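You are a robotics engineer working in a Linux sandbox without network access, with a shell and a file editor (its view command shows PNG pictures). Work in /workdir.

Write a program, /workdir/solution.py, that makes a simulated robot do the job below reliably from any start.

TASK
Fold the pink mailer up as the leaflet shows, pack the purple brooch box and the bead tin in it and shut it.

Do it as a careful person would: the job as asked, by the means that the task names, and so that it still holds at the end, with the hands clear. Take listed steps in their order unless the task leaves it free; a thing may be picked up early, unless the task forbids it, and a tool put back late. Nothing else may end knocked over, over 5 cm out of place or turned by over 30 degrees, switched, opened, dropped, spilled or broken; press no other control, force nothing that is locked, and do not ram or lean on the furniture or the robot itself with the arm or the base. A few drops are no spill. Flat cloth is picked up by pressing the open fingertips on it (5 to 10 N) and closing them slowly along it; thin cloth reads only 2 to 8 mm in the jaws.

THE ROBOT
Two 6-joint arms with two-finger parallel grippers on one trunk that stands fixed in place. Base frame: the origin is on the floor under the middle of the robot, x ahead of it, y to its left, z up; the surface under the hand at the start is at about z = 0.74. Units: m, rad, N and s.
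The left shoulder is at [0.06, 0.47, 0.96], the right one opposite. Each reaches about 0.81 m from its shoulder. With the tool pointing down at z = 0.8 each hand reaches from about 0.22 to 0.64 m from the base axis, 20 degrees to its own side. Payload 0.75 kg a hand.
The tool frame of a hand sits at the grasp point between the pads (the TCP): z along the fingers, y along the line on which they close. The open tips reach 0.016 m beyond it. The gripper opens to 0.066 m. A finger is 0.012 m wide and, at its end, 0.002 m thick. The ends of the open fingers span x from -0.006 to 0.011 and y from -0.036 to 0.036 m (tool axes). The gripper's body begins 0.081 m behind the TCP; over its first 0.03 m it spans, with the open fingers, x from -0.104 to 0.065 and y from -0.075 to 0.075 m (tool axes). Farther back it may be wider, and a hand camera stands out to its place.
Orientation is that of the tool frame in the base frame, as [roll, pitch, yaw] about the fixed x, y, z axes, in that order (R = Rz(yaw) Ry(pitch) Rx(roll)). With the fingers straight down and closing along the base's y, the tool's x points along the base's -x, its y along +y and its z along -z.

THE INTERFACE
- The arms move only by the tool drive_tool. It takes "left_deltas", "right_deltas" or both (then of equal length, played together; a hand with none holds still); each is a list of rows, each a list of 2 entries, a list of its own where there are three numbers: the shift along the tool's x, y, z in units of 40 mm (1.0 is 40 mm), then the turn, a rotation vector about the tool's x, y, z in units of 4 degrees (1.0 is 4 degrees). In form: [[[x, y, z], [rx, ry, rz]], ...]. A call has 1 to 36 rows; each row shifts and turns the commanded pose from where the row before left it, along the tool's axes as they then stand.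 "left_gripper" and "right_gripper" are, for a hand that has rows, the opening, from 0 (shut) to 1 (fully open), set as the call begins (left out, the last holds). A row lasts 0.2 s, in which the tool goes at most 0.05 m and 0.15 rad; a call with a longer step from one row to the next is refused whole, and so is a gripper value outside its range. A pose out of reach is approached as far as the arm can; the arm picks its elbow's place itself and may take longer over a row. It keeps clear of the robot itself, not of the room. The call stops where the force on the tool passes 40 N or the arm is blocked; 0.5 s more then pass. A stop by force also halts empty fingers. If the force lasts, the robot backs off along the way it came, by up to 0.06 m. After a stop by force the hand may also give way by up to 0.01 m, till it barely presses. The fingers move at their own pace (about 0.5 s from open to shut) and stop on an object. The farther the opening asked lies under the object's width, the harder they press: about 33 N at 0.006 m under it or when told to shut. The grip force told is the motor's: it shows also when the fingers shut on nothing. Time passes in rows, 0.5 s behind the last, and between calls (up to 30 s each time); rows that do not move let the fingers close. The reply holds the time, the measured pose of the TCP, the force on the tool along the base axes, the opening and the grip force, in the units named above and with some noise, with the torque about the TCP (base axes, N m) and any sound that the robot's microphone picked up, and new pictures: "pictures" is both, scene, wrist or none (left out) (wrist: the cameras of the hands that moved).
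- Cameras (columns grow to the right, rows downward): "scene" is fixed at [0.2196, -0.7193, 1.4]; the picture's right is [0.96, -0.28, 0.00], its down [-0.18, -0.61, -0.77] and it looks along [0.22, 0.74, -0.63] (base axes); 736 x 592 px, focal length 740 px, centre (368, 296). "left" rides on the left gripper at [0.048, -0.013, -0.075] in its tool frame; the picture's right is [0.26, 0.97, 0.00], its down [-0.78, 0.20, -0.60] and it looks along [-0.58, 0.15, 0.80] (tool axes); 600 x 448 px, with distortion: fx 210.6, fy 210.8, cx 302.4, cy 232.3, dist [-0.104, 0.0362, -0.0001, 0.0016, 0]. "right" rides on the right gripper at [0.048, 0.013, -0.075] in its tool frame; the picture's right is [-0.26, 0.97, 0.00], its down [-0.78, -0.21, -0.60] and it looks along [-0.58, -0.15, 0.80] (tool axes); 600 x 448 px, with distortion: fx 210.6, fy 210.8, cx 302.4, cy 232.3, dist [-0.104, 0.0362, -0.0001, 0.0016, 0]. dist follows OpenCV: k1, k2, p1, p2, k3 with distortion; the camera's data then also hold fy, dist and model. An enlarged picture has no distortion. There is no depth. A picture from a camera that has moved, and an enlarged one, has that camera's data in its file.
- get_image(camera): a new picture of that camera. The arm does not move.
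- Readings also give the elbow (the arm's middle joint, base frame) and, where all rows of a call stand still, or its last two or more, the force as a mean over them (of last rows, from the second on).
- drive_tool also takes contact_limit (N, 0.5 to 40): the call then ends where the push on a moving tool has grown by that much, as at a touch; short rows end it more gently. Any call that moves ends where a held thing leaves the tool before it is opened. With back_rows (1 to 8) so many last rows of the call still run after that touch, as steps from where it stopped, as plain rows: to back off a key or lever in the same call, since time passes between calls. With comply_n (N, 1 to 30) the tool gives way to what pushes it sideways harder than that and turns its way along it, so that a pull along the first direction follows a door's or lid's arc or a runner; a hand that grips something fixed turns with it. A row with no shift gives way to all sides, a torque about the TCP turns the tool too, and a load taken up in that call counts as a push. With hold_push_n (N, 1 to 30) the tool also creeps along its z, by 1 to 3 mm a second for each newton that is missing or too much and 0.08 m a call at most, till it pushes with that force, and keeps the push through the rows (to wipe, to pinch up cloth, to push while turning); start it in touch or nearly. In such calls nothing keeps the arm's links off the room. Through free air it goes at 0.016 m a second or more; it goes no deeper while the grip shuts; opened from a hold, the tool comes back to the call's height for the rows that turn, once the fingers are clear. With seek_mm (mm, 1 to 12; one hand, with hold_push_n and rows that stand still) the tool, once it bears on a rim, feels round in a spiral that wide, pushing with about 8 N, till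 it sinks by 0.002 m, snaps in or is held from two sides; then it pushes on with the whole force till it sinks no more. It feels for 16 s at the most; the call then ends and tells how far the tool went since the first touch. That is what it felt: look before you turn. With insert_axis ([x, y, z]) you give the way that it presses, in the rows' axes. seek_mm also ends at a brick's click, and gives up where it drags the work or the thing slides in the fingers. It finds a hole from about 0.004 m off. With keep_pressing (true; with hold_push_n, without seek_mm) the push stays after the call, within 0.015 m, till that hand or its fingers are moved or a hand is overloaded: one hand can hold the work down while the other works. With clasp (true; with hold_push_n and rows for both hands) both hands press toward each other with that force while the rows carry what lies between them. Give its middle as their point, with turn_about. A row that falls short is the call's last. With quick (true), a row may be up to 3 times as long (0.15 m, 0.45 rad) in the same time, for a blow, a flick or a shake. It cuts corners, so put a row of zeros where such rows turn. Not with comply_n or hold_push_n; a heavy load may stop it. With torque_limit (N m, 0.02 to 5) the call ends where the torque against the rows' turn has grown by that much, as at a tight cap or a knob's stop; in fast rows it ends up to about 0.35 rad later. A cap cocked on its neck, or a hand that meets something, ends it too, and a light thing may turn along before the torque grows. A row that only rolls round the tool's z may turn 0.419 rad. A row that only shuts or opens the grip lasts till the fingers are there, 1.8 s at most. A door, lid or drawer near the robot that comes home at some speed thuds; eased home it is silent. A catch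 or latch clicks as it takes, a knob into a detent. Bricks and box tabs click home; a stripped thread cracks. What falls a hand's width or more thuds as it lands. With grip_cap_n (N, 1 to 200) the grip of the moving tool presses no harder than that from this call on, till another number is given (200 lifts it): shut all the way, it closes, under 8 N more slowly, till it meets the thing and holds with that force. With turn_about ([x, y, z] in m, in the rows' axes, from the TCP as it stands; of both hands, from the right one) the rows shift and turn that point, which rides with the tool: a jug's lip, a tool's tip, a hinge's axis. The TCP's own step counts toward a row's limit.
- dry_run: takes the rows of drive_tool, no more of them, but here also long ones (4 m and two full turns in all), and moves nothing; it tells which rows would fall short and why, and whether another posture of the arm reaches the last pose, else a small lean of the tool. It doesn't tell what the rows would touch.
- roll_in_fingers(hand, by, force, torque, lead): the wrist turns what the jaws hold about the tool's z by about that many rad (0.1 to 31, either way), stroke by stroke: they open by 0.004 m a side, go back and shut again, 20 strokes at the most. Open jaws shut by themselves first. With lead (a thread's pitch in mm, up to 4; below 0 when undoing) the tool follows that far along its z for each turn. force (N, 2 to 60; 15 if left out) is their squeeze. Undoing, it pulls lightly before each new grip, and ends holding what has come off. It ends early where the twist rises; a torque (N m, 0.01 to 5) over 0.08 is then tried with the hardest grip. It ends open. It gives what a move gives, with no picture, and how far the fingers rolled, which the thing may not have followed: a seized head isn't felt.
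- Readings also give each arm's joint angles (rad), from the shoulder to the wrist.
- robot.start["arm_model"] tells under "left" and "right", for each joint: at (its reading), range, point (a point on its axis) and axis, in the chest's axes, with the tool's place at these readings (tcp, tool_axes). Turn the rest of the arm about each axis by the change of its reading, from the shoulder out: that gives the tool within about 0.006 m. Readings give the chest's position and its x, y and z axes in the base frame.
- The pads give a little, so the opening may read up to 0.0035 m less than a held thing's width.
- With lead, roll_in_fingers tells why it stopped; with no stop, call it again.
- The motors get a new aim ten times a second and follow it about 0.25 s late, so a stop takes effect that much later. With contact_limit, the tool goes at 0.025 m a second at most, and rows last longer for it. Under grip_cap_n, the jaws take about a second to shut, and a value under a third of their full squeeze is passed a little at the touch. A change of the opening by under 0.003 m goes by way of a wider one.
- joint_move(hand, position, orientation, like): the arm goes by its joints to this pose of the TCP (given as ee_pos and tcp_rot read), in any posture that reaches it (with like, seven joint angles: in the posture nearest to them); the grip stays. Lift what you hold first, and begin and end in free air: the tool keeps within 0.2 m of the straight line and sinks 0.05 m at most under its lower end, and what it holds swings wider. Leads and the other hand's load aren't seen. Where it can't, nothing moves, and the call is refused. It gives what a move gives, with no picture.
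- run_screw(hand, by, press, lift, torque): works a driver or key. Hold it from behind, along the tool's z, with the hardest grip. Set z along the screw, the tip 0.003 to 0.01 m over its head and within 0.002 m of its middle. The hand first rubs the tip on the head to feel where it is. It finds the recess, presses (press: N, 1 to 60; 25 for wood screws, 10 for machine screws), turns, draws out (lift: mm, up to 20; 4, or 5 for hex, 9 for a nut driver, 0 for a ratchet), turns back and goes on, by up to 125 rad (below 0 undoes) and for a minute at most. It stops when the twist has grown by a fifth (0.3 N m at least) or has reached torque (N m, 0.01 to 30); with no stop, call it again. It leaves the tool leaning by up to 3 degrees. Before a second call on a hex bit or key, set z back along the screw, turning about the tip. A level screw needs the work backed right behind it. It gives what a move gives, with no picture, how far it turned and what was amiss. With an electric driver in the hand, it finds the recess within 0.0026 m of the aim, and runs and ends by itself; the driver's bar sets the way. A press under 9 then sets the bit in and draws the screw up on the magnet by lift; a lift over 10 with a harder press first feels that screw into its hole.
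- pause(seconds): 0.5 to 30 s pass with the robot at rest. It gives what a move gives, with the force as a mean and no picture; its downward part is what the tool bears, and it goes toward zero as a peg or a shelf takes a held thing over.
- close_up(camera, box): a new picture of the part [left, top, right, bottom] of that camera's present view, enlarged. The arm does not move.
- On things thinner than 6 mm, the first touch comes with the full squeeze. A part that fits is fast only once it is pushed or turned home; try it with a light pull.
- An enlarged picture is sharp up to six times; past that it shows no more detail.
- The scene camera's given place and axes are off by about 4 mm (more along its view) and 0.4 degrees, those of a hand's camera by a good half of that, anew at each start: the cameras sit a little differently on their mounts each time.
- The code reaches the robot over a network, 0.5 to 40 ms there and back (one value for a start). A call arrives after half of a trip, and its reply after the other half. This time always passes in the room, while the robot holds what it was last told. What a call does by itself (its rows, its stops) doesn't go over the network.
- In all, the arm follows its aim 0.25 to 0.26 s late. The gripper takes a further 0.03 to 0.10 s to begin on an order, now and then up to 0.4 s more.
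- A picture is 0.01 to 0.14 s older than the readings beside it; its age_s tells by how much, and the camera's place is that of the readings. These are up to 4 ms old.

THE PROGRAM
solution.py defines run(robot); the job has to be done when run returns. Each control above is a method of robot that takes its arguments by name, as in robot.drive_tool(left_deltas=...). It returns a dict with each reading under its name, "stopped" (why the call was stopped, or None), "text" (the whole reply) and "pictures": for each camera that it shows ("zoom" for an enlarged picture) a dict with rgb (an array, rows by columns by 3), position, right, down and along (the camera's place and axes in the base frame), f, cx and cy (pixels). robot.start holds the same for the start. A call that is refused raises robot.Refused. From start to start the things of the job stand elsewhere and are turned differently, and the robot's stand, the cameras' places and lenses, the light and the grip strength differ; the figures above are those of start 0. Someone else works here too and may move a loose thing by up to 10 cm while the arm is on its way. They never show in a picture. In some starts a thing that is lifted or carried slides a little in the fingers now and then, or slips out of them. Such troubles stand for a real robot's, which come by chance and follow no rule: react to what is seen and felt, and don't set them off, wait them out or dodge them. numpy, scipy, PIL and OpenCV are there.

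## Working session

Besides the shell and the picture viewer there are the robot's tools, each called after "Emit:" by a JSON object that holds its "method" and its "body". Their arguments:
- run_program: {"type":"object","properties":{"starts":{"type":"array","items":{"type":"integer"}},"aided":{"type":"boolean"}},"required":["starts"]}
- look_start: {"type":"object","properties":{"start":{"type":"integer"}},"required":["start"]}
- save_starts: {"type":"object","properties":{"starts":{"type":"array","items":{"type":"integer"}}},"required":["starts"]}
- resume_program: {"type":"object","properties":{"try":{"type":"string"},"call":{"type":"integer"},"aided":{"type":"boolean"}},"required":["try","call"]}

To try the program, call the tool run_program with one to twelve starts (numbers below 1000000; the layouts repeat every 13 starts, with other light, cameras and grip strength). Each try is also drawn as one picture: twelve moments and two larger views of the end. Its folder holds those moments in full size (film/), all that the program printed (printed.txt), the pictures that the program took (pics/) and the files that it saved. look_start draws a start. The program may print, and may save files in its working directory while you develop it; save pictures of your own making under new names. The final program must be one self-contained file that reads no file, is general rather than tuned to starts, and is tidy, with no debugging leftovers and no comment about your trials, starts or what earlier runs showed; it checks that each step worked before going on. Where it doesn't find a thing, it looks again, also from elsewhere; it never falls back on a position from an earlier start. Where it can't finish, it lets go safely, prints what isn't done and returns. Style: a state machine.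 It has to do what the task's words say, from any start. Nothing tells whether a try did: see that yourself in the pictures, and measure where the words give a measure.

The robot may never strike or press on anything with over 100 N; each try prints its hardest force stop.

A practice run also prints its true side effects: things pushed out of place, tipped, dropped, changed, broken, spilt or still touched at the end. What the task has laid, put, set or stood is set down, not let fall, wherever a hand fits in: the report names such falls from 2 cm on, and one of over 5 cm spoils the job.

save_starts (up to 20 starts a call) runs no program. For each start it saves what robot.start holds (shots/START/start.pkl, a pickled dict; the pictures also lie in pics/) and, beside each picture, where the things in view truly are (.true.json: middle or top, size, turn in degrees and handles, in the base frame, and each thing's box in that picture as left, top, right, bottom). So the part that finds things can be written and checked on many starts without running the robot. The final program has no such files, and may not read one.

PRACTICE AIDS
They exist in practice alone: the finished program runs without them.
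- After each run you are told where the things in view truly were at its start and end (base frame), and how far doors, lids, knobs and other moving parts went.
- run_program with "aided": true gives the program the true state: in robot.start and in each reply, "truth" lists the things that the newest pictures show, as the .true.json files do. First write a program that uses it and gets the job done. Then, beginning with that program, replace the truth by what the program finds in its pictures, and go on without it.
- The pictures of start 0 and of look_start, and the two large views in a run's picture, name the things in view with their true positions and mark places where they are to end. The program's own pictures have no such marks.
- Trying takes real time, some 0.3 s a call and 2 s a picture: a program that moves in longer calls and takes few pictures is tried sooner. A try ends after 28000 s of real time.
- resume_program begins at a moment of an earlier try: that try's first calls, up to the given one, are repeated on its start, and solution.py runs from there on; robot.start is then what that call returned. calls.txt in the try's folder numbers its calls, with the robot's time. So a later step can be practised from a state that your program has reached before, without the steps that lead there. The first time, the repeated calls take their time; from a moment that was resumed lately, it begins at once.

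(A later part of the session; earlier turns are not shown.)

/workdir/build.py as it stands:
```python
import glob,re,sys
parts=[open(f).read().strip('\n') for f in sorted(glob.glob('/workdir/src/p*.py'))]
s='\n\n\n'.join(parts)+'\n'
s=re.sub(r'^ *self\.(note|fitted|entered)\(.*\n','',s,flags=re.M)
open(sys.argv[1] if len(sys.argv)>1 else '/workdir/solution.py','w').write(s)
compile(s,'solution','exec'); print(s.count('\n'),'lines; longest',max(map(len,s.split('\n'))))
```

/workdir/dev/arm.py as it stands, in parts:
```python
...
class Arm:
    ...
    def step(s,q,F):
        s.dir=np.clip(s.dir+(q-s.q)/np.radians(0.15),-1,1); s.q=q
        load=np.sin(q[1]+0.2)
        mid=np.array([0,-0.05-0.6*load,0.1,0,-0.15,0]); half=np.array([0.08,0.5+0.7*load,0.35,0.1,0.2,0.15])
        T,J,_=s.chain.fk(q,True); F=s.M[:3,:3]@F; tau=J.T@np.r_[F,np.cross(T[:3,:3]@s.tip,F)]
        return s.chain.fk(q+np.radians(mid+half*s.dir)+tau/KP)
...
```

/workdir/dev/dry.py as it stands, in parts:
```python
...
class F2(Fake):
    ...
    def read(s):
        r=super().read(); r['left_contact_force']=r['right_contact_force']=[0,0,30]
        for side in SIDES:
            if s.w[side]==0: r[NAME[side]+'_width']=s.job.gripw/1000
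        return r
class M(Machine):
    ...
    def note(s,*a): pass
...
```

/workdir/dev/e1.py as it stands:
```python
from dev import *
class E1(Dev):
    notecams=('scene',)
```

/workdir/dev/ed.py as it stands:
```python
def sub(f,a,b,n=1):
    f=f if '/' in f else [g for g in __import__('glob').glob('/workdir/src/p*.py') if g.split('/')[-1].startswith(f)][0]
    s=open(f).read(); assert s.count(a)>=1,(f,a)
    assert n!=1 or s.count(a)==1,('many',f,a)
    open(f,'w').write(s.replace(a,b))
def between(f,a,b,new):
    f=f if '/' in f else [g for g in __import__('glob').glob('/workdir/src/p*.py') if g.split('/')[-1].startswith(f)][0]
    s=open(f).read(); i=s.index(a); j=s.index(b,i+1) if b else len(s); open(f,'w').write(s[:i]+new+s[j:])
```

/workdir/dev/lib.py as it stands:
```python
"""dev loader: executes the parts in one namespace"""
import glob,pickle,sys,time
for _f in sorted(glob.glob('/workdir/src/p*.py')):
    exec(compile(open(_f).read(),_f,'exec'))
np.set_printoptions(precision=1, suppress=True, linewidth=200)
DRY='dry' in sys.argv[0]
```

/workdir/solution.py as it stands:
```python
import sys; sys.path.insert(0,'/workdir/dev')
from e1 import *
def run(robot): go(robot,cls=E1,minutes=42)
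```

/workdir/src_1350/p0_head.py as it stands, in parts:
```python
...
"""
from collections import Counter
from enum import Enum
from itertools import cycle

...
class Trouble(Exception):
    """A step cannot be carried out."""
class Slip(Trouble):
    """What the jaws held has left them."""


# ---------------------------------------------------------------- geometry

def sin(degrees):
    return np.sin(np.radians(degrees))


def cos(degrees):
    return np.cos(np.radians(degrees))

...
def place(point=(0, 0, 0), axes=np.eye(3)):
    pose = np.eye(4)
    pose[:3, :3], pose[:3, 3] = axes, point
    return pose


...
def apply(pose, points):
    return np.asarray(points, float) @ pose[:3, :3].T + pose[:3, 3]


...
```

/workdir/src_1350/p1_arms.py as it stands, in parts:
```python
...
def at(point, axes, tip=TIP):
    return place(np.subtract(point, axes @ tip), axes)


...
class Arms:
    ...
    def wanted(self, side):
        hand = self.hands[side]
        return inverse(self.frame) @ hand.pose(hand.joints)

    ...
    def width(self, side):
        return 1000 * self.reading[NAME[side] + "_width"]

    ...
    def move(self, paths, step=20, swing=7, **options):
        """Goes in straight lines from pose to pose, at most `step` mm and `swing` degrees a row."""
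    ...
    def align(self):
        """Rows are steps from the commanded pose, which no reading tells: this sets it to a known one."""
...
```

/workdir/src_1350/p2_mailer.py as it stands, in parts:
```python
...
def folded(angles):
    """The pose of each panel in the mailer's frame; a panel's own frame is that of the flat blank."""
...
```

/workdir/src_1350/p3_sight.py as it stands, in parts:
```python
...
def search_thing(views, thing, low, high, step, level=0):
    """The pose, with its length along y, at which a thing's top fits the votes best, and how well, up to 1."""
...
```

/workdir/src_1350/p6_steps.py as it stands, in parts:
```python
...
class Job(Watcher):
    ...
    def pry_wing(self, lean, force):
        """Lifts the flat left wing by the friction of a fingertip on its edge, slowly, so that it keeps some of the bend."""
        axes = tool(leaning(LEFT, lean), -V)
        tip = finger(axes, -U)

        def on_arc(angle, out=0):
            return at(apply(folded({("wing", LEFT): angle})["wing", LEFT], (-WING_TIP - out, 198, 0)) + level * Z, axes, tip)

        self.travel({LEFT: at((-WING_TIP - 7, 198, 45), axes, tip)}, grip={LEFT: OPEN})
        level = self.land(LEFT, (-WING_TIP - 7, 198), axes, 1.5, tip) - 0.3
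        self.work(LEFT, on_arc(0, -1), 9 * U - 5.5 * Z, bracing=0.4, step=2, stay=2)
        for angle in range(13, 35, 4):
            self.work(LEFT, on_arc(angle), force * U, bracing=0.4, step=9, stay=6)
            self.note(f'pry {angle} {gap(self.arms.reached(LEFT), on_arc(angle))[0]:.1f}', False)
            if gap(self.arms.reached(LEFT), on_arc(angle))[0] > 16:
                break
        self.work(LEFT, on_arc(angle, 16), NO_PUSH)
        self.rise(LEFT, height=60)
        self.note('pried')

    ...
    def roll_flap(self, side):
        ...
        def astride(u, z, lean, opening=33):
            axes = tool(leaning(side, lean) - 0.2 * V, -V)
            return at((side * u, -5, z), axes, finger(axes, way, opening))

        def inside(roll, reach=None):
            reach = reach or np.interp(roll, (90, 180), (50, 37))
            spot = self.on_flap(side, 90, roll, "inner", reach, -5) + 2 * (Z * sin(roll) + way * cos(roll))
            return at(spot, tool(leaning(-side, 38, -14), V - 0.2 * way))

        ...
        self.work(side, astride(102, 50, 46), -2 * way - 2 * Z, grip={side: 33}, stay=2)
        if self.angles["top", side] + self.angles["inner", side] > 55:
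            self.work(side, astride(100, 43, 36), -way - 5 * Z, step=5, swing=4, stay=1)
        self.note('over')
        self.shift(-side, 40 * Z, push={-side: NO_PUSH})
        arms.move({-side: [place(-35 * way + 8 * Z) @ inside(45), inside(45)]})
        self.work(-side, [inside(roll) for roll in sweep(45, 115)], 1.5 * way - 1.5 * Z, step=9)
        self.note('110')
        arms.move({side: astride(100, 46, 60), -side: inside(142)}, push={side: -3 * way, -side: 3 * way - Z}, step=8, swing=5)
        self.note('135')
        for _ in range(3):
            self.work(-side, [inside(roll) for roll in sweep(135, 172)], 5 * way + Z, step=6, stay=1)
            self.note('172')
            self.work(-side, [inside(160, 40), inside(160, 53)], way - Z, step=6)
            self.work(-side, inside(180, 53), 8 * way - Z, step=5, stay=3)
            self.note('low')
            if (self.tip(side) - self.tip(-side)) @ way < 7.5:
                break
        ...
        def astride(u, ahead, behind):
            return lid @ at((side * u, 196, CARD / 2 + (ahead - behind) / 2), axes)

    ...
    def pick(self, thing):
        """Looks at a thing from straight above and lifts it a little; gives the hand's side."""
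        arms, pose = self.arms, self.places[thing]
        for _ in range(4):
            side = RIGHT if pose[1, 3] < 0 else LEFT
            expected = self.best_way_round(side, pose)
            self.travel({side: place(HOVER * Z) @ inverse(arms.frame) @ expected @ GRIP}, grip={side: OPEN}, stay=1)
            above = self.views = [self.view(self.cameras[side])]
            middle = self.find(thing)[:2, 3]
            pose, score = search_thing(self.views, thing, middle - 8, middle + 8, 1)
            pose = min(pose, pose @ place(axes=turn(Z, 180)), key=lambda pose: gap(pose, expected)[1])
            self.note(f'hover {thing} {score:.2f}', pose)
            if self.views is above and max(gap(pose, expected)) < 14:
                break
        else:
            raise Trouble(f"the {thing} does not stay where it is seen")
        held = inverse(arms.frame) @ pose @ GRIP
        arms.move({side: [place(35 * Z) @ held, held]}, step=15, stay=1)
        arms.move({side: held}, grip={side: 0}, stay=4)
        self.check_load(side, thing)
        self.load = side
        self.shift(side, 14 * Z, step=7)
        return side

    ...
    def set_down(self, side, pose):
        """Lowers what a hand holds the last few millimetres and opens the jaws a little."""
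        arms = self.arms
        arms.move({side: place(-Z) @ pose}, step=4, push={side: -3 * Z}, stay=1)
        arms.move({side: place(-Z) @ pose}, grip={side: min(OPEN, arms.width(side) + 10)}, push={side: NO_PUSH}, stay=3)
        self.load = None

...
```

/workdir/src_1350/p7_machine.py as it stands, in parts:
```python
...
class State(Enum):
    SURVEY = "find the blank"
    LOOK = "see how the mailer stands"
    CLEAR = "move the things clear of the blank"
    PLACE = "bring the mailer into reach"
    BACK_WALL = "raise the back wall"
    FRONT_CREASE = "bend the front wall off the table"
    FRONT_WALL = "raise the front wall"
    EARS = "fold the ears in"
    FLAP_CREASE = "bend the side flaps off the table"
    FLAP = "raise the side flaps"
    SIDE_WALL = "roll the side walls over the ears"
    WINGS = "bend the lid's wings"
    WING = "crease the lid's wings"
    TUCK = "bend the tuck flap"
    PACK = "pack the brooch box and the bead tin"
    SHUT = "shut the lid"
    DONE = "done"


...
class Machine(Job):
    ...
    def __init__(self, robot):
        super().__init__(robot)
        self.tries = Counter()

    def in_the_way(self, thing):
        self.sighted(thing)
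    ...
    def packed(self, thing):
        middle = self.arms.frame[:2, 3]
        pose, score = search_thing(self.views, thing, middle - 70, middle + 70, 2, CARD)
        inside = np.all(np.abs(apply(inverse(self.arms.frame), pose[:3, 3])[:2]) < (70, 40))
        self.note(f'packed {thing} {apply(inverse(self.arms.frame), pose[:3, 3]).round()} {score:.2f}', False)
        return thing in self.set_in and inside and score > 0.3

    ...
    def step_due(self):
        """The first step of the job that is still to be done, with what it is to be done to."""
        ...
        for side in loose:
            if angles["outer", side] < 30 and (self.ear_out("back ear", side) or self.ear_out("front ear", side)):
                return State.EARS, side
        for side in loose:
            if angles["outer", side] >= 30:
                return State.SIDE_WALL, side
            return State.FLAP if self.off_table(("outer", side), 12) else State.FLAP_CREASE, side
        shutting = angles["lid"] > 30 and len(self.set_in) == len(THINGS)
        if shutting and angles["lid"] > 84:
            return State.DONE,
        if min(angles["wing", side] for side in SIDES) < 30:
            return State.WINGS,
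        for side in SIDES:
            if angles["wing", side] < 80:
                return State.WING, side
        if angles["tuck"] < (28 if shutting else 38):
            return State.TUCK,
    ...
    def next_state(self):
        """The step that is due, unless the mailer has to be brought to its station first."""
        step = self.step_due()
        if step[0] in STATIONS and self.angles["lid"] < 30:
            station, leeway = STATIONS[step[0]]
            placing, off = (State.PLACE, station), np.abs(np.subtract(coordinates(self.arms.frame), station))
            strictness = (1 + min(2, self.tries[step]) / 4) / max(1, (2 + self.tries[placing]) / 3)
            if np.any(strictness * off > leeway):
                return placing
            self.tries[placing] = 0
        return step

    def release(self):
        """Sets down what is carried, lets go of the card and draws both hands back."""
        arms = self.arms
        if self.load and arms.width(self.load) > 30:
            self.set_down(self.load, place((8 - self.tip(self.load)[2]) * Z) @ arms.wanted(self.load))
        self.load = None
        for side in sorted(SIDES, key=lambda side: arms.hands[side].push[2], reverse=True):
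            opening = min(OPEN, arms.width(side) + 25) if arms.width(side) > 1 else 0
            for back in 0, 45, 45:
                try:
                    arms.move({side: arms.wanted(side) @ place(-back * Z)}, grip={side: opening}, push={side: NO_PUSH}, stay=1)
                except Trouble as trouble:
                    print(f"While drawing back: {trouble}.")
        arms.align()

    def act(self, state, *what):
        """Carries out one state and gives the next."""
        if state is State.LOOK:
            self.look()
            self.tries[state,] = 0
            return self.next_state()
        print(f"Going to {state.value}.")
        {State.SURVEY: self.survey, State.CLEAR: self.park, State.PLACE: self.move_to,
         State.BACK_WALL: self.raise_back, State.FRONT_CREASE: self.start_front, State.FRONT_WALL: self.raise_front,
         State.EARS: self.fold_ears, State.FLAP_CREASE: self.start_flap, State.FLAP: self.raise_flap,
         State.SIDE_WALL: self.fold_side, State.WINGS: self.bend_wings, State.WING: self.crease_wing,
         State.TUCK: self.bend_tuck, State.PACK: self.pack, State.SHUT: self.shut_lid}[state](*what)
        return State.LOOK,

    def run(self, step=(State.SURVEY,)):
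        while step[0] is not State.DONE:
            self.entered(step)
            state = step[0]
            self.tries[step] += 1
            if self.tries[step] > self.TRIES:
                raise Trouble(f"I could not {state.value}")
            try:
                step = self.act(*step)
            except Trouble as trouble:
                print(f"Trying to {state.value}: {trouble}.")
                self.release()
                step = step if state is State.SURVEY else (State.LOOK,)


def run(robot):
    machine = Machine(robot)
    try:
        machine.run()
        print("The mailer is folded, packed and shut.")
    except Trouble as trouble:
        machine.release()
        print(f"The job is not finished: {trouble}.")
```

```bash
cd /workdir/dev; cat > /tmp/ed3.py <<'EOF'
from ed import *
sub('p7','return thing in self.set_in and inside and score > 0.3','return thing in self.set_in and inside and score > 0.12')
sub('p7','if shutting and angles["lid"] > 84:','if shutting and angles["lid"] > 87:')
sub('p7','''    SURVEY = "find the blank"
    LOOK = "see how the mailer stands"
    CLEAR = "move the things clear of the blank"
    PLACE = "bring the mailer into reach"
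''','''    LOOK = "see how the mailer stands"
    PLACE = "bring the mailer into reach"
    SURVEY = "find the blank"
    CLEAR = "move the things clear of the blank"
''')
sub('p7','''        self.tries = Counter()
''','''        self.tries = Counter()
        self.due = State.SURVEY
''')
sub('p7','''        step = self.step_due()
        if step[0] in STATIONS and self.angles["lid"] < 30:
            station, leeway = STATIONS[step[0]]
''','''        step = self.step_due()
        self.due = step[0]
        if self.due in STATIONS and self.angles["lid"] < 30:
            station, leeway = STATIONS[self.due]
''')
between('p7','    def release(self):','    def act(','''    def release(self):
        """Sets down what is carried, lets go of the card and draws both hands back."""
        arms = self.arms
        if self.load and arms.width(self.load) > 30:
            with reporting("set the load down"):
                self.set_down(self.load, place((8 - self.tip(self.load)[2]) * Z) @ arms.wanted(self.load))
        self.load = None
        for side in sorted(SIDES, key=lambda side: arms.hands[side].push[2], reverse=True):
            grip = {side: min(OPEN, arms.width(side) + 25) if arms.width(side) > 1 else 0}
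            for back in 0, 45, 45:
                with reporting("draw back"):
                    arms.move({side: arms.wanted(side) @ place(-back * Z)}, grip=grip, push={side: NO_PUSH}, stay=1)
        arms.align()

''')
sub('p7','''                step = step if state is State.SURVEY else (State.LOOK,)
''','''                step = step if state is State.SURVEY else (State.LOOK,)
        if min(self.angles[name] for name in ("tuck", ("wing", LEFT), ("wing", RIGHT))) < 76:
            self.due = State.SHUT
            raise Trouble("a flap of the lid has stayed outside")
''')
sub('p7','''        print(f"The job is not finished: {trouble}.")''','''        states = list(State)
        print(f"Giving up: {trouble}.")
        print("Still to do: " + "; ".join(state.value for state in states[states.index(machine.due):-1]) + ".")''')
sub('p0','''    """What the jaws held has left them."""
''','''    """What the jaws held has left them."""


@contextmanager
def reporting(aim):
    """Goes on after trouble, and tells of it."""
    try:
        yield
    except Trouble as trouble:
        print(f"Trying to {aim}: {trouble}.")
''')
sub('p0','from collections import Counter\n','from collections import Counter\nfrom contextlib import contextmanager\n')
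EOF
PYTHONPATH=. python /tmp/ed3.py; python dry.py | grep -E "total|Error|Trying|Trace"; cd ..; python build.py /tmp/final.py; python - <<'EOF'
import ast,re,collections
s=open('/tmp/final.py').read(); t=ast.parse(s)
words=collections.Counter(re.findall(r'[A-Za-z_]\w*',s))
for n in ast.walk(t):
    if isinstance(n,(ast.FunctionDef,ast.ClassDef)) and words[n.name]<2: print('unused def',n.name)
    if isinstance(n,ast.FunctionDef):
        used=collections.Counter(x.id for x in ast.walk(n) if isinstance(x,ast.Name) and isinstance(x.ctx,ast.Load))
        for a in n.args.args:
            if a.arg!='self' and not used[a.arg]: print('unused arg',n.name,a.arg)
        for x in ast.walk(n):
            if isinstance(x,ast.Name) and isinstance(x.ctx,ast.Store) and not used[x.id] and x.id!='_': print('unused local',n.name,x.id)
for n in t.body:
    if isinstance(n,ast.Assign):
        for x in ast.walk(n.targets[0]):
            if isinstance(x,ast.Name) and words[x.id]<2: print('unused const',x.id)
for a in set(re.findall(r'self\.(\w+)',s)):
    if len(re.findall(r'\.'+a+r'\b',s))<2 and words[a]<2: print('attr',a)
for i,l in enumerate(s.split('\n')):
    if len(l)>124: print(i+1,len(l))
EOF
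grep -n "note\|fitted\|entered" /tmp/final.py
```

```text
total 950 s 435 calls
1600 lines; longest 127
unused local pick score
1013 125
1018 125
1206 127
288:    def note_down(self, reading):
358:                self.note_down(self.robot.drive_tool(**deltas, **options))
376:                self.note_down(self.robot.joint_move(
384:        self.note_down(self.robot.pause(seconds=seconds))
946:        """Whether the last views show a thing; its pose is noted."""
```

```bash
cd /workdir/dev; sed -n '1013p;1018p;1206p' /tmp/final.py; cat > /tmp/ed4.py <<'EOF'
from ed import *
sub('p6','pose, score = search_thing(self.views, thing, middle - 8, middle + 8, 1)','pose, _ = search_thing(self.views, thing, middle - 8, middle + 8, 1)')
sub('p6',"self.note(f'hover {thing} {score:.2f}', pose)","self.note(f'hover {thing}', pose)")
sub('p6','"""Lifts the flat left wing by the friction of a fingertip on its edge, slowly, so that it keeps some of the bend."""','"""Lifts the flat left wing slowly by the friction of a fingertip on its edge; it keeps some of the bend."""')
sub('p6','''            return at(apply(folded({("wing", LEFT): angle})["wing", LEFT], (-WING_TIP - out, 198, 0)) + level * Z, axes, tip)
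''','''            wing = folded({("wing", LEFT): angle})["wing", LEFT]
            return at(apply(wing, (-WING_TIP - out, 198, 0)) + level * Z, axes, tip)
''')
sub('p6','''        arms.move({side: astride(100, 46, 60), -side: inside(142)}, push={side: -3 * way, -side: 3 * way - Z}, step=8, swing=5)
''','''        arms.move({side: astride(100, 46, 60), -side: inside(142)}, step=8, swing=5,
                  push={side: -3 * way, -side: 3 * way - Z})
''')
EOF
PYTHONPATH=. python /tmp/ed4.py; sed -i 's/note_down/record/g' ../src/p1_arms.py; grep -rn "note_down" ../src *.py | head; grep -n "clicks" ../src/p6_steps.py; python dry.py | grep -E "total|Error|Trying|Trace"; cd ..; python build.py /tmp/final.py; sed -n '/the state machine/,$p' /tmp/final.py
```

```text
        """Lifts the flat left wing by the friction of a fingertip on its edge, slowly, so that it keeps some of the bend."""
            return at(apply(folded({("wing", LEFT): angle})["wing", LEFT], (-WING_TIP - out, 198, 0)) + level * Z, axes, tip)
        arms.move({side: astride(100, 46, 60), -side: inside(142)}, push={side: -3 * way, -side: 3 * way - Z}, step=8, swing=5)
281:    def seat_flap(self, side, clicks):
292:            if arms.clicks > clicks:
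301:        clicks = self.arms.clicks
304:        self.seat_flap(side, clicks)
total 950 s 435 calls
1602 lines; longest 124
# ---------------------------------------------------------------- the state machine

class State(Enum):
    LOOK = "see how the mailer stands"
    PLACE = "bring the mailer into reach"
    SURVEY = "find the blank"
    CLEAR = "move the things clear of the blank"
    BACK_WALL = "raise the back wall"
    FRONT_CREASE = "bend the front wall off the table"
    FRONT_WALL = "raise the front wall"
    EARS = "fold the ears in"
    FLAP_CREASE = "bend the side flaps off the table"
    FLAP = "raise the side flaps"
    SIDE_WALL = "roll the side walls over the ears"
    WINGS = "bend the lid's wings"
    WING = "crease the lid's wings"
    TUCK = "bend the tuck flap"
    PACK = "pack the brooch box and the bead tin"
    SHUT = "shut the lid"
    DONE = "done"


# Where the arms work best on the mailer: its x, y and yaw, and the leeway in each.
STATIONS = {State.BACK_WALL: ((305, 25, -88), (10, 18, 5)),
            **dict.fromkeys((State.FRONT_CREASE, State.FRONT_WALL), ((423, 0, -90), (15, 24, 9))),
            **dict.fromkeys((State.EARS, State.FLAP_CREASE, State.FLAP, State.SIDE_WALL), ((418, 0, -90), (22, 30, 11))),
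            **dict.fromkeys((State.WINGS, State.WING, State.TUCK, State.PACK, State.SHUT), ((376, -3, -92), (14, 20, 5)))}


class Machine(Job):
    """Each state does one step; then the mailer is looked at, and what is seen decides the next state."""

    TRIES = 7

    def __init__(self, robot):
        super().__init__(robot)
        self.tries = Counter()
        self.due = State.SURVEY

    def in_the_way(self, thing):
        self.sighted(thing)
        x, y, z = self.places[thing][:3, 3]
        return abs(y) < 335 or x < 290 or cKDTree(self.card()).query((x, y, z))[0] < 70

    def packed(self, thing):
        middle = self.arms.frame[:2, 3]
        pose, score = search_thing(self.views, thing, middle - 70, middle + 70, 2, CARD)
        inside = np.all(np.abs(apply(inverse(self.arms.frame), pose[:3, 3])[:2]) < (70, 40))
        return thing in self.set_in and inside and score > 0.12

    def off_table(self, crease, enough):
        """Whether a finger fits under a panel; half the angle will do where it has just been bent."""
        return self.angles[crease] > (enough / 2 if crease in self.started else enough)

    def step_due(self):
        """The first step of the job that is still to be done, with what it is to be done to."""
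        angles, loose = self.angles, [side for side in SIDES if not self.locked(side)]
        for thing in THINGS:
            if loose and self.in_the_way(thing):
                return State.CLEAR, thing
        if len(loose) == 2 and angles["back"] < 67:
            return State.BACK_WALL,
        if len(loose) == 2 and angles["front"] < 70:
            return State.FRONT_WALL if self.off_table("front", 18) else State.FRONT_CREASE,
        for side in loose:
            if angles["outer", side] < 30 and (self.ear_out("back ear", side) or self.ear_out("front ear", side)):
                return State.EARS, side
        for side in loose:
            if angles["outer", side] >= 30:
                return State.SIDE_WALL, side
            return State.FLAP if self.off_table(("outer", side), 12) else State.FLAP_CREASE, side
        shutting = angles["lid"] > 30 and len(self.set_in) == len(THINGS)
        if shutting and angles["lid"] > 87:
            return State.DONE,
        if min(angles["wing", side] for side in SIDES) < 30:
            return State.WINGS,
        for side in SIDES:
            if angles["wing", side] < 80:
                return State.WING, side
        if angles["tuck"] < (28 if shutting else 38):
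            return State.TUCK,
        for thing in THINGS:
            if not shutting and not self.packed(thing):
                return State.PACK, thing
        return State.SHUT,

    def next_state(self):
        """The step that is due, unless the mailer has to be brought to its station first."""
        step = self.step_due()
        self.due = step[0]
        if self.due in STATIONS and self.angles["lid"] < 30:
            station, leeway = STATIONS[self.due]
            placing, off = (State.PLACE, station), np.abs(np.subtract(coordinates(self.arms.frame), station))
            strictness = (1 + min(2, self.tries[step]) / 4) / max(1, (2 + self.tries[placing]) / 3)
            if np.any(strictness * off > leeway):
                return placing
            self.tries[placing] = 0
        return step

    def release(self):
        """Sets down what is carried, lets go of the card and draws both hands back."""
        arms = self.arms
        if self.load and arms.width(self.load) > 30:
            with reporting("set the load down"):
                self.set_down(self.load, place((8 - self.tip(self.load)[2]) * Z) @ arms.wanted(self.load))
        self.load = None
        for side in sorted(SIDES, key=lambda side: arms.hands[side].push[2], reverse=True):
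            grip = {side: min(OPEN, arms.width(side) + 25) if arms.width(side) > 1 else 0}
            for back in 0, 45, 45:
                with reporting("draw back"):
                    arms.move({side: arms.wanted(side) @ place(-back * Z)}, grip=grip, push={side: NO_PUSH}, stay=1)
        arms.align()

    def act(self, state, *what):
        """Carries out one state and gives the next."""
        if state is State.LOOK:
            self.look()
            self.tries[state,] = 0
            return self.next_state()
        print(f"Going to {state.value}.")
        {State.SURVEY: self.survey, State.CLEAR: self.park, State.PLACE: self.move_to,
         State.BACK_WALL: self.raise_back, State.FRONT_CREASE: self.start_front, State.FRONT_WALL: self.raise_front,
         State.EARS: self.fold_ears, State.FLAP_CREASE: self.start_flap, State.FLAP: self.raise_flap,
         State.SIDE_WALL: self.fold_side, State.WINGS: self.bend_wings, State.WING: self.crease_wing,
         State.TUCK: self.bend_tuck, State.PACK: self.pack, State.SHUT: self.shut_lid}[state](*what)
        return State.LOOK,

    def run(self, step=(State.SURVEY,)):
        while step[0] is not State.DONE:
            state = step[0]
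            self.tries[step] += 1
            if self.tries[step] > self.TRIES:
                raise Trouble(f"I could not {state.value}")
            try:
                step = self.act(*step)
            except Trouble as trouble:
                print(f"Trying to {state.value}: {trouble}.")
                self.release()
                step = step if state is State.SURVEY else (State.LOOK,)
        if min(self.angles[name] for name in ("tuck", ("wing", LEFT), ("wing", RIGHT))) < 76:
            self.due = State.SHUT
            raise Trouble("a flap of the lid has stayed outside")


def run(robot):
    machine = Machine(robot)
    try:
        machine.run()
        print("The mailer is folded, packed and shut.")
    except Trouble as trouble:
        machine.release()
        states = list(State)
        print(f"Giving up: {trouble}.")
        print("Still to do: " + "; ".join(state.value for state in states[states.index(machine.due):-1]) + ".")
```

```bash
cd /workdir; python build.py; cp solution.py final_v1.py; cp -r src src_v1; grep -nE "open\(|import |pickle|truth" solution.py
```

```text
1602 lines; longest 124
7:from collections import Counter
8:from contextlib import contextmanager
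9:from enum import Enum
10:from itertools import cycle
12:import cv2
13:import numpy as np
14:from scipy.ndimage import gaussian_filter1d
15:from scipy.spatial import cKDTree
16:from scipy.spatial.transform import Rotation
```

Emit:
{"method": "run_program", "body": {"starts": [101,102,103,104,105,106,107,108,109,110,111,112]}}

```text
start 101: the program ran to its end; ended at 1017 s after 557 calls; force stops 0; side effects: none; picture: runs/082_start101/film.png
truly, at the start (base frame, m): pink mailer middle [0.345, 0.169, 0.741], turned -97.0 degrees; purple brooch box middle [0.458, 0.47, 0.749], turned 156.0 degrees; pink mailer inside top [0.349, 0.168, 0.743], turned -97.0 degrees; bead tin middle [0.489, -0.223, 0.748], turned 153.0 degrees; pink mailer right inner wall middle [0.322, -0.026, 0.741], turned to 0.0 degrees (shut 90.0, open 0.0); pink mailer right wall top middle [0.326, 0.007, 0.741], turned to 0.0 degrees (shut 90.0, open 0.0); pink mailer right outer wall middle [0.33, 0.04, 0.741], turned to 0.0 degrees (shut 90.0, open 0.0); pink mailer right back ear middle [0.421, 0.037, 0.741], turned to 0.0 degrees (shut 90.0, open 0.0); pink mailer right front ear middle [0.241, 0.058, 0.741], turned to -0.0 degrees (shut 90.0, open 0.0); pink mailer right lid wing middle [0.515, 0.039, 0.741], turned to 0.0 degrees (shut 90.0, open 0.0); pink mailer left inner wall middle [0.368, 0.363, 0.741], turned to 0.0 degrees (shut 90.0, open 0.0); pink mailer left wall top middle [0.364, 0.33, 0.741], turned to 0.0 degrees (shut 90.0, open 0.0); pink mailer back wall middle [0.437, 0.158, 0.741], turned to -0.0 degrees (shut 90.0, open 0.0); pink mailer left outer wall middle [0.36, 0.297, 0.741], turned to 0.0 degrees (shut 90.0, open 0.0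); pink mailer front wall middle [0.254, 0.179, 0.741], turned to 0.0 degrees (shut 90.0, open 0.0); pink mailer left back ear middle [0.449, 0.28, 0.741], turned to 0.0 degrees (shut 90.0, open 0.0)
truly, at the end (base frame, m): pink mailer middle [0.375, 0.007, 0.741], turned -93.0 degrees; pink mailer left wall top middle [0.38, 0.102, 0.802], turned to 93.4 degrees (shut 90.0, open 0.0); pink mailer right wall top middle [0.369, -0.088, 0.803], turned to 79.0 degrees (shut 90.0, open 0.0); pink mailer left front ear middle [0.343, 0.104, 0.773], turned to 89.5 degrees (shut 90.0, open 0.0); pink mailer right front ear middle [0.333, -0.086, 0.773], turned to 89.5 degrees (shut 90.0, open 0.0); pink mailer left lid wing middle [0.379, 0.093, 0.778], turned to 92.8 degrees (shut 90.0, open 0.0); pink mailer left outer wall middle [0.38, 0.105, 0.772], turned to 89.6 degrees (shut 90.0, open 0.0); pink mailer right lid wing middle [0.37, -0.079, 0.778], turned to 92.1 degrees (shut 90.0, open 0.0); pink mailer left inner wall middle [0.38, 0.098, 0.772], turned to 86.0 degrees (shut 90.0, open 0.0); pink mailer right outer wall middle [0.369, -0.091, 0.772], turned to 89.6 degrees (shut 90.0, open 0.0); pink mailer right inner wall middle [0.369, -0.084, 0.774], turned to 100.2 degrees (shut 90.0, open 0.0); pink mailer front wall middle [0.311, 0.01, 0.772], turned to 85.4 degrees (shut 90.0, open 0.0); pink mailer lid middle [0.375, 0.007, 0.8], turned to 90.9 degrees (shut 90.0, open 0.0); pink mailer tuck flap middle [0.316, 0.01, 0.771], turned to 88.5 degrees (shut 90.0, open 0.0); pink mailer back wall middle [0.435, 0.003, 0.772], turned to 91.3 degrees (shut 90.0, open 0.0)
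truly, parts that move: pink mailer right inner wall turns from 90 (shut) to 0 (open) degrees: 0 at the start, 0 to 110.1 on the way, 100.2 at the end; pink mailer right wall top turns from 90 (shut) to 0 (open) degrees: 0 at the start, -0.2 to 90.1 on the way, 79 at the end; pink mailer right outer wall turns from 90 (shut) to 0 (open) degrees: 0 at the start, -0.1 to 91.2 on the way, 89.6 at the end; pink mailer right back ear turns from 90 (shut) to 0 (open) degrees: 0 at the start, -54.6 to 143.6 on the way, 89.6 at the end; pink mailer right front ear turns from 90 (shut) to 0 (open) degrees: -0 at the start, -41.5 to 141.7 on the way, 89.5 at the end; pink mailer right lid wing turns from 90 (shut) to 0 (open) degrees: 0 at the start, 0 to 160.5 on the way, 92.1 at the end; pink mailer left inner wall turns from 90 (shut) to 0 (open) degrees: 0 at the start, -0.1 to 111.2 on the way, 86 at the end; pink mailer left wall top turns from 90 (shut) to 0 (open) degrees: 0 at the start, -0.4 to 94.5 on the way, 93.4 at the end
Going to find the blank.
Going to move the things clear of the blank.
Going to bring the mailer into reach.
Going to bring the mailer into reach.
Going to raise the back wall.
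Going to bend the front wall off the table.
Going to raise the front wall.
Going to fold the ears in.
Going to fold the ears in.
Going to bend the side flaps off the table.
Going to raise the side flaps.
Going to roll the side walls over the ears.
Going to bend the side flaps off the table.
Going to raise the side flaps.
Going to roll the side walls over the ears.
Going to bring the mailer into reach.
Going to bend the lid's wings.
Going to crease the lid's wings.
Going to crease the lid's wings.
Going to bend the tuck flap.
Going to pack the brooch box and the bead tin.
Going to pack the brooch box and the bead tin.
Going to shut the lid.
The mailer is folded, packed and shut.

start 102: the program ran to its end; ended at 1113 s after 611 calls; force stops 0; side effects: none; picture: runs/082_start102/film.png
truly, at the start (base frame, m): pink mailer middle [0.304, 0.001, 0.741], turned -88.0 degrees; purple brooch box middle [0.402, 0.332, 0.749], turned -103.0 degrees; pink mailer inside top [0.308, 0.001, 0.743], turned -88.0 degrees; bead tin middle [0.474, -0.226, 0.748], turned 56.0 degrees; pink mailer left inner wall middle [0.296, 0.196, 0.741], turned to 0.0 degrees (shut 90.0, open 0.0); pink mailer left wall top middle [0.297, 0.163, 0.741], turned to 0.0 degrees (shut 90.0, open 0.0); pink mailer left back ear middle [0.39, 0.127, 0.741], turned to 0.0 degrees (shut 90.0, open 0.0); pink mailer left outer wall middle [0.299, 0.129, 0.741], turned to 0.0 degrees (shut 90.0, open 0.0); pink mailer right outer wall middle [0.31, -0.128, 0.741], turned to 0.0 degrees (shut 90.0, open 0.0); pink mailer right front ear middle [0.219, -0.126, 0.741], turned to -0.0 degrees (shut 90.0, open 0.0); pink mailer right wall top middle [0.311, -0.162, 0.741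], turned to 0.0 degrees (shut 90.0, open 0.0); pink mailer front wall middle [0.213, -0.003, 0.741], turned to 0.0 degrees (shut 90.0, open 0.0); pink mailer left lid wing middle [0.483, 0.118, 0.741], turned to 0.0 degrees (shut 90.0, open 0.0); pink mailer right inner wall middle [0.313, -0.195, 0.741], turned to 0.0 degrees (shut 90.0, open 0.0); pink mailer right back ear middle [0.4, -0.118, 0.741], turned to 0.0 degrees (shut 90.0, open 0.0); pink mailer back wall middle [0.397, 0.004, 0.741], turned to -0.0 degrees (shut 90.0, open 0.0)
truly, at the end (base frame, m): pink mailer middle [0.377, -0.002, 0.741], turned -92.0 degrees; pink mailer right wall top middle [0.373, -0.097, 0.803], turned to 85.4 degrees (shut 90.0, open 0.0); pink mailer left wall top middle [0.381, 0.094, 0.803], turned to 80.2 degrees (shut 90.0, open 0.0); pink mailer right front ear middle [0.336, -0.095, 0.773], turned to 89.5 degrees (shut 90.0, open 0.0); pink mailer left front ear middle [0.344, 0.095, 0.773], turned to 89.5 degrees (shut 90.0, open 0.0); pink mailer right lid wing middle [0.373, -0.088, 0.778], turned to 92.2 degrees (shut 90.0, open 0.0); pink mailer right outer wall middle [0.373, -0.1, 0.772], turned to 89.6 degrees (shut 90.0, open 0.0); pink mailer right inner wall middle [0.373, -0.093, 0.773], turned to 93.9 degrees (shut 90.0, open 0.0); pink mailer left lid wing middle [0.381, 0.085, 0.778], turned to 91.0 degrees (shut 90.0, open 0.0); pink mailer left outer wall middle [0.381, 0.097, 0.772], turned to 89.6 degrees (shut 90.0, open 0.0); pink mailer left inner wall middle [0.381, 0.09, 0.774], turned to 99.0 degrees (shut 90.0, open 0.0); pink mailer front wall middle [0.313, 0.001, 0.772], turned to 84.3 degrees (shut 90.0, open 0.0); pink mailer tuck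 flap middle [0.318, 0.001, 0.771], turned to 88.5 degrees (shut 90.0, open 0.0); pink mailer lid middle [0.377, -0.002, 0.8], turned to 91.0 degrees (shut 90.0, open 0.0); pink mailer back wall middle [0.438, -0.004, 0.772], turned to 91.2 degrees (shut 90.0, open 0.0)
truly, parts that move: pink mailer left inner wall turns from 90 (shut) to 0 (open) degrees: 0 at the start, -0.2 to 115.5 on the way, 99 at the end; pink mailer left wall top turns from 90 (shut) to 0 (open) degrees: 0 at the start, -0.2 to 103.1 on the way, 80.2 at the end; pink mailer left back ear turns from 90 (shut) to 0 (open) degrees: 0 at the start, -40.7 to 139.1 on the way, 89.6 at the end; pink mailer left outer wall turns from 90 (shut) to 0 (open) degrees: 0 at the start, -0.2 to 93.6 on the way, 89.6 at the end; pink mailer right outer wall turns from 90 (shut) to 0 (open) degrees: 0 at the start, -0.1 to 91.2 on the way, 89.6 at the end; pink mailer right front ear turns from 90 (shut) to 0 (open) degrees: -0 at the start, -25.1 to 141 on the way, 89.5 at the end; pink mailer right wall top turns from 90 (shut) to 0 (open) degrees: 0 at the start, -0.4 to 89.1 on the way, 85.4 at the end; pink mailer front wall turns from 90 (shut) to 0 (open) degrees: 0 at the start, 0 to 145.5 on the way, 84.3 at the end
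Going to find the blank.
Going to move the things clear of the blank.
Going to bring the mailer into reach.
Going to raise the back wall.
Going to bend the front wall off the table.
Going to raise the front wall.
Going to fold the ears in.
Going to fold the ears in.
Going to bend the side flaps off the table.
Going to raise the side flaps.
Going to roll the side walls over the ears.
Going to bring the mailer into reach.
Going to roll the side walls over the ears.
Going to bend the side flaps off the table.
Going to raise the side flaps.
Going to roll the side walls over the ears.
Going to bring the mailer into reach.
Going to bend the lid's wings.
Going to crease the lid's wings.
Going to crease the lid's wings.
Going to bend the tuck flap.
Going to pack the brooch box and the bead tin.
Going to pack the brooch box and the bead tin.
Going to shut the lid.
The mailer is folded, packed and shut.

start 103: the program ran to its end; ended at 1024 s after 558 calls; force stops 0; side effects: none; picture: runs/082_start103/film.png
truly, at the start (base frame, m): pink mailer middle [0.317, 0.098, 0.741], turned -75.0 degrees; purple brooch box middle [0.361, 0.31, 0.749], turned 14.0 degrees; pink mailer inside top [0.321, 0.099, 0.743], turned -75.0 degrees; bead tin middle [0.46, -0.244, 0.748], turned -111.0 degrees; pink mailer left back ear middle [0.373, 0.24, 0.741], turned to 0.0 degrees (shut 90.0, open 0.0); pink mailer right inner wall middle [0.369, -0.092, 0.741], turned to 0.0 degrees (shut 90.0, open 0.0); pink mailer right wall top middle [0.36, -0.059, 0.741], turned to 0.0 degrees (shut 90.0, open 0.0); pink mailer left outer wall middle [0.284, 0.222, 0.741], turned to 0.0 degrees (shut 90.0, open 0.0); pink mailer right outer wall middle [0.351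, -0.027, 0.741], turned to 0.0 degrees (shut 90.0, open 0.0); pink mailer back wall middle [0.406, 0.122, 0.741], turned to -0.0 degrees (shut 90.0, open 0.0); pink mailer right front ear middle [0.262, -0.044, 0.741], turned to -0.0 degrees (shut 90.0, open 0.0); pink mailer left wall top middle [0.275, 0.255, 0.741], turned to 0.0 degrees (shut 90.0, open 0.0); pink mailer left lid wing middle [0.466, 0.252, 0.741], turned to 0.0 degrees (shut 90.0, open 0.0); pink mailer left inner wall middle [0.266, 0.287, 0.741], turned to 0.0 degrees (shut 90.0, open 0.0); pink mailer lid middle [0.494, 0.145, 0.741], turned to -0.0 degrees (shut 90.0, open 0.0); pink mailer right back ear middle [0.437, 0.003, 0.741], turned to 0.0 degrees (shut 90.0, open 0.0)
truly, at the end (base frame, m): pink mailer middle [0.375, -0.002, 0.741], turned -93.0 degrees; pink mailer right wall top middle [0.369, -0.097, 0.803], turned to 79.6 degrees (shut 90.0, open 0.0); pink mailer left wall top middle [0.38, 0.093, 0.802], turned to 94.9 degrees (shut 90.0, open 0.0); pink mailer right front ear middle [0.333, -0.095, 0.773], turned to 89.5 degrees (shut 90.0, open 0.0); pink mailer left front ear middle [0.343, 0.095, 0.773], turned to 89.5 degrees (shut 90.0, open 0.0); pink mailer left lid wing middle [0.379, 0.085, 0.778], turned to 89.4 degrees (shut 90.0, open 0.0); pink mailer right lid wing middle [0.37, -0.088, 0.778], turned to 90.7 degrees (shut 90.0, open 0.0); pink mailer left outer wall middle [0.38, 0.096, 0.772], turned to 89.6 degrees (shut 90.0, open 0.0); pink mailer right outer wall middle [0.369, -0.1, 0.772], turned to 89.6 degrees (shut 90.0, open 0.0); pink mailer right inner wall middle [0.37, -0.093, 0.774], turned to 99.6 degrees (shut 90.0, open 0.0); pink mailer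 left inner wall middle [0.38, 0.09, 0.772], turned to 85.4 degrees (shut 90.0, open 0.0); pink mailer front wall middle [0.311, 0.002, 0.772], turned to 85.4 degrees (shut 90.0, open 0.0); pink mailer lid middle [0.375, -0.002, 0.8], turned to 90.9 degrees (shut 90.0, open 0.0); pink mailer tuck flap middle [0.316, 0.001, 0.771], turned to 88.5 degrees (shut 90.0, open 0.0); pink mailer back wall middle [0.435, -0.005, 0.772], turned to 91.3 degrees (shut 90.0, open 0.0)
truly, parts that move: pink mailer left back ear turns from 90 (shut) to 0 (open) degrees: 0 at the start, -49 to 146.2 on the way, 89.6 at the end; pink mailer right inner wall turns from 90 (shut) to 0 (open) degrees: 0 at the start, 0 to 109.8 on the way, 99.6 at the end; pink mailer right wall top turns from 90 (shut) to 0 (open) degrees: 0 at the start, -0.1 to 88.7 on the way, 79.6 at the end; pink mailer left outer wall turns from 90 (shut) to 0 (open) degrees: 0 at the start, -0.1 to 92.2 on the way, 89.6 at the end; pink mailer right outer wall turns from 90 (shut) to 0 (open) degrees: 0 at the start, -0.1 to 91.4 on the way, 89.6 at the end; pink mailer back wall turns from 90 (shut) to 0 (open) degrees: -0 at the start, -0.1 to 153.9 on the way, 91.3 at the end; pink mailer right front ear turns from 90 (shut) to 0 (open) degrees: -0 at the start, -51.6 to 139.7 on the way, 89.5 at the end; pink mailer left wall top turns from 90 (shut) to 0 (open) degrees: 0 at the start, -0.2 to 94.9 on the way, 94.9 at the end
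Going to find the blank.
Going to move the things clear of the blank.
Going to move the things clear of the blank.
Going to bring the mailer into reach.
Going to raise the back wall.
Going to bend the front wall off the table.
Going to raise the front wall.
Going to fold the ears in.
Going to fold the ears in.
Going to bend the side flaps off the table.
Going to raise the side flaps.
Going to roll the side walls over the ears.
Going to bend the side flaps off the table.
Going to raise the side flaps.
Going to roll the side walls over the ears.
Going to bring the mailer into reach.
Going to bend the lid's wings.
Going to crease the lid's wings.
Going to crease the lid's wings.
Going to bend the tuck flap.
Going to pack the brooch box and the bead tin.
Going to pack the brooch box and the bead tin.
Going to shut the lid.
The mailer is folded, packed and shut.

start 104: the program ran to its end; ended at 1037 s after 576 calls; force stops 0; side effects: none; picture: runs/082_start104/film.png
truly, at the start (base frame, m): pink mailer middle [0.333, 0.057, 0.741], turned -123.0 degrees; purple brooch box middle [0.285, 0.367, 0.749], turned 43.0 degrees; pink mailer inside top [0.337, 0.055, 0.743], turned -123.0 degrees; bead tin middle [0.316, -0.266, 0.748], turned -38.0 degrees; pink mailer right back ear middle [0.343, -0.095, 0.741], turned to 0.0 degrees (shut 90.0, open 0.0); pink mailer left inner wall middle [0.44, 0.222, 0.741], turned to 0.0 degrees (shut 90.0, open 0.0); pink mailer right outer wall middle [0.263, -0.051, 0.741], turned to 0.0 degrees (shut 90.0, open 0.0); pink mailer right wall top middle [0.245, -0.079, 0.741], turned to 0.0 degrees (shut 90.0, open 0.0); pink mailer right inner wall middle [0.227, -0.107, 0.741], turned to 0.0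 degrees (shut 90.0, open 0.0); pink mailer left wall top middle [0.422, 0.194, 0.741], turned to 0.0 degrees (shut 90.0, open 0.0); pink mailer right lid wing middle [0.428, -0.135, 0.741], turned to 0.0 degrees (shut 90.0, open 0.0); pink mailer back wall middle [0.411, 0.007, 0.741], turned to -0.0 degrees (shut 90.0, open 0.0); pink mailer left outer wall middle [0.404, 0.166, 0.741], turned to 0.0 degrees (shut 90.0, open 0.0); pink mailer left front ear middle [0.324, 0.209, 0.741], turned to -0.0 degrees (shut 90.0, open 0.0); pink mailer lid middle [0.487, -0.042, 0.741], turned to -0.0 degrees (shut 90.0, open 0.0); pink mailer right front ear middle [0.191, 0.004, 0.741], turned to -0.0 degrees (shut 90.0, open 0.0)
truly, at the end (base frame, m): pink mailer middle [0.382, -0.001, 0.741], turned -94.0 degrees; pink mailer left wall top middle [0.388, 0.094, 0.803], turned to 88.4 degrees (shut 90.0, open 0.0); pink mailer right wall top middle [0.376, -0.096, 0.803], turned to 79.9 degrees (shut 90.0, open 0.0); pink mailer left front ear middle [0.351, 0.097, 0.773], turned to 89.5 degrees (shut 90.0, open 0.0); pink mailer right front ear middle [0.339, -0.093, 0.773], turned to 89.5 degrees (shut 90.0, open 0.0); pink mailer left lid wing middle [0.388, 0.086, 0.778], turned to 91.3 degrees (shut 90.0, open 0.0); pink mailer right lid wing middle [0.377, -0.087, 0.778], turned to 91.9 degrees (shut 90.0, open 0.0); pink mailer left outer wall middle [0.389, 0.098, 0.772], turned to 89.5 degrees (shut 90.0, open 0.0); pink mailer right outer wall middle [0.376, -0.099, 0.772], turned to 89.6 degrees (shut 90.0, open 0.0); pink mailer right inner wall middle [0.376, -0.092, 0.774], turned to 99.3 degrees (shut 90.0, open 0.0); pink mailer left inner wall middle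 [0.388, 0.091, 0.773], turned to 91.0 degrees (shut 90.0, open 0.0); pink mailer front wall middle [0.318, 0.004, 0.772], turned to 84.5 degrees (shut 90.0, open 0.0); pink mailer lid middle [0.383, -0.001, 0.8], turned to 90.9 degrees (shut 90.0, open 0.0); pink mailer tuck flap middle [0.323, 0.003, 0.771], turned to 88.5 degrees (shut 90.0, open 0.0); pink mailer back wall middle [0.443, -0.004, 0.772], turned to 91.3 degrees (shut 90.0, open 0.0)
truly, parts that move: pink mailer right back ear turns from 90 (shut) to 0 (open) degrees: 0 at the start, -30.6 to 144.7 on the way, 89.6 at the end; pink mailer left inner wall turns from 90 (shut) to 0 (open) degrees: 0 at the start, 0 to 119 on the way, 91 at the end; pink mailer right outer wall turns from 90 (shut) to 0 (open) degrees: 0 at the start, -0.1 to 91.5 on the way, 89.6 at the end; pink mailer right wall top turns from 90 (shut) to 0 (open) degrees: 0 at the start, -0.1 to 88 on the way, 79.9 at the end; pink mailer right inner wall turns from 90 (shut) to 0 (open) degrees: 0 at the start, 0 to 109 on the way, 99.3 at the end; pink mailer left wall top turns from 90 (shut) to 0 (open) degrees: 0 at the start, -0.2 to 89.5 on the way, 88.4 at the end; pink mailer right lid wing turns from 90 (shut) to 0 (open) degrees: 0 at the start, 0 to 160.3 on the way, 91.9 at the end; pink mailer back wall turns from 90 (shut) to 0 (open) degrees: -0 at the start, -0.1 to 148.9 on the way, 91.3 at the end
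Going to find the blank.
Going to move the things clear of the blank.
Going to move the things clear of the blank.
Going to bring the mailer into reach.
Going to bring the mailer into reach.
Going to raise the back wall.
Going to bend the front wall off the table.
Going to raise the front wall.
Going to fold the ears in.
Going to fold the ears in.
Going to bend the side flaps off the table.
Going to raise the side flaps.
Going to roll the side walls over the ears.
Going to bend the side flaps off the table.
Going to raise the side flaps.
Going to roll the side walls over the ears.
Going to bring the mailer into reach.
Going to bend the lid's wings.
Going to crease the lid's wings.
Going to crease the lid's wings.
Going to bend the tuck flap.
Going to pack the brooch box and the bead tin.
Going to pack the brooch box and the bead tin.
Going to shut the lid.
The mailer is folded, packed and shut.

start 105: the program ran to its end; ended at 1075 s after 579 calls; force stops 0; side effects: none; picture: runs/082_start105/film.png
truly, at the start (base frame, m): pink mailer middle [0.315, 0.084, 0.741], turned -72.0 degrees; purple brooch box middle [0.475, 0.369, 0.749], turned -165.0 degrees; pink mailer inside top [0.319, 0.085, 0.743], turned -72.0 degrees; bead tin middle [0.326, -0.307, 0.748], turned -28.0 degrees; pink mailer left back ear middle [0.364, 0.228, 0.741], turned to 0.0 degrees (shut 90.0, open 0.0); pink mailer left outer wall middle [0.276, 0.207, 0.741], turned to 0.0 degrees (shut 90.0, open 0.0); pink mailer left wall top middle [0.266, 0.239, 0.741], turned to 0.0 degrees (shut 90.0, open 0.0); pink mailer left lid wing middle [0.457, 0.244, 0.741], turned to 0.0 degrees (shut 90.0, open 0.0); pink mailer left inner wall middle [0.256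, 0.271, 0.741], turned to 0.0 degrees (shut 90.0, open 0.0); pink mailer right front ear middle [0.266, -0.06, 0.741], turned to -0.0 degrees (shut 90.0, open 0.0); pink mailer back wall middle [0.403, 0.112, 0.741], turned to -0.0 degrees (shut 90.0, open 0.0); pink mailer right wall top middle [0.364, -0.072, 0.741], turned to 0.0 degrees (shut 90.0, open 0.0); pink mailer right outer wall middle [0.354, -0.039, 0.741], turned to 0.0 degrees (shut 90.0, open 0.0); pink mailer right inner wall middle [0.374, -0.103, 0.741], turned to 0.0 degrees (shut 90.0, open 0.0); pink mailer lid middle [0.489, 0.139, 0.741], turned to -0.0 degrees (shut 90.0, open 0.0); pink mailer left front ear middle [0.192, 0.173, 0.741], turned to -0.0 degrees (shut 90.0, open 0.0)
truly, at the end (base frame, m): pink mailer middle [0.376, 0.003, 0.741], turned -91.0 degrees; pink mailer left wall top middle [0.377, 0.098, 0.802], turned to 93.2 degrees (shut 90.0, open 0.0); pink mailer right wall top middle [0.374, -0.092, 0.803], turned to 83.0 degrees (shut 90.0, open 0.0); pink mailer left front ear middle [0.34, 0.099, 0.773], turned to 89.5 degrees (shut 90.0, open 0.0); pink mailer right front ear middle [0.338, -0.092, 0.773], turned to 89.5 degrees (shut 90.0, open 0.0); pink mailer left lid wing middle [0.377, 0.089, 0.778], turned to 92.7 degrees (shut 90.0, open 0.0); pink mailer right lid wing middle [0.375, -0.083, 0.778], turned to 92.2 degrees (shut 90.0, open 0.0); pink mailer left outer wall middle [0.377, 0.101, 0.772], turned to 89.6 degrees (shut 90.0, open 0.0); pink mailer right outer wall middle [0.374, -0.096, 0.772], turned to 89.6 degrees (shut 90.0, open 0.0); pink mailer left inner wall middle [0.377, 0.094, 0.772], turned to 86.1 degrees (shut 90.0, open 0.0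); pink mailer right inner wall middle [0.375, -0.088, 0.773], turned to 96.2 degrees (shut 90.0, open 0.0); pink mailer front wall middle [0.312, 0.004, 0.772], turned to 85.2 degrees (shut 90.0, open 0.0); pink mailer lid middle [0.376, 0.003, 0.8], turned to 90.9 degrees (shut 90.0, open 0.0); pink mailer tuck flap middle [0.317, 0.004, 0.771], turned to 88.5 degrees (shut 90.0, open 0.0); pink mailer back wall middle [0.436, 0.002, 0.772], turned to 91.3 degrees (shut 90.0, open 0.0)
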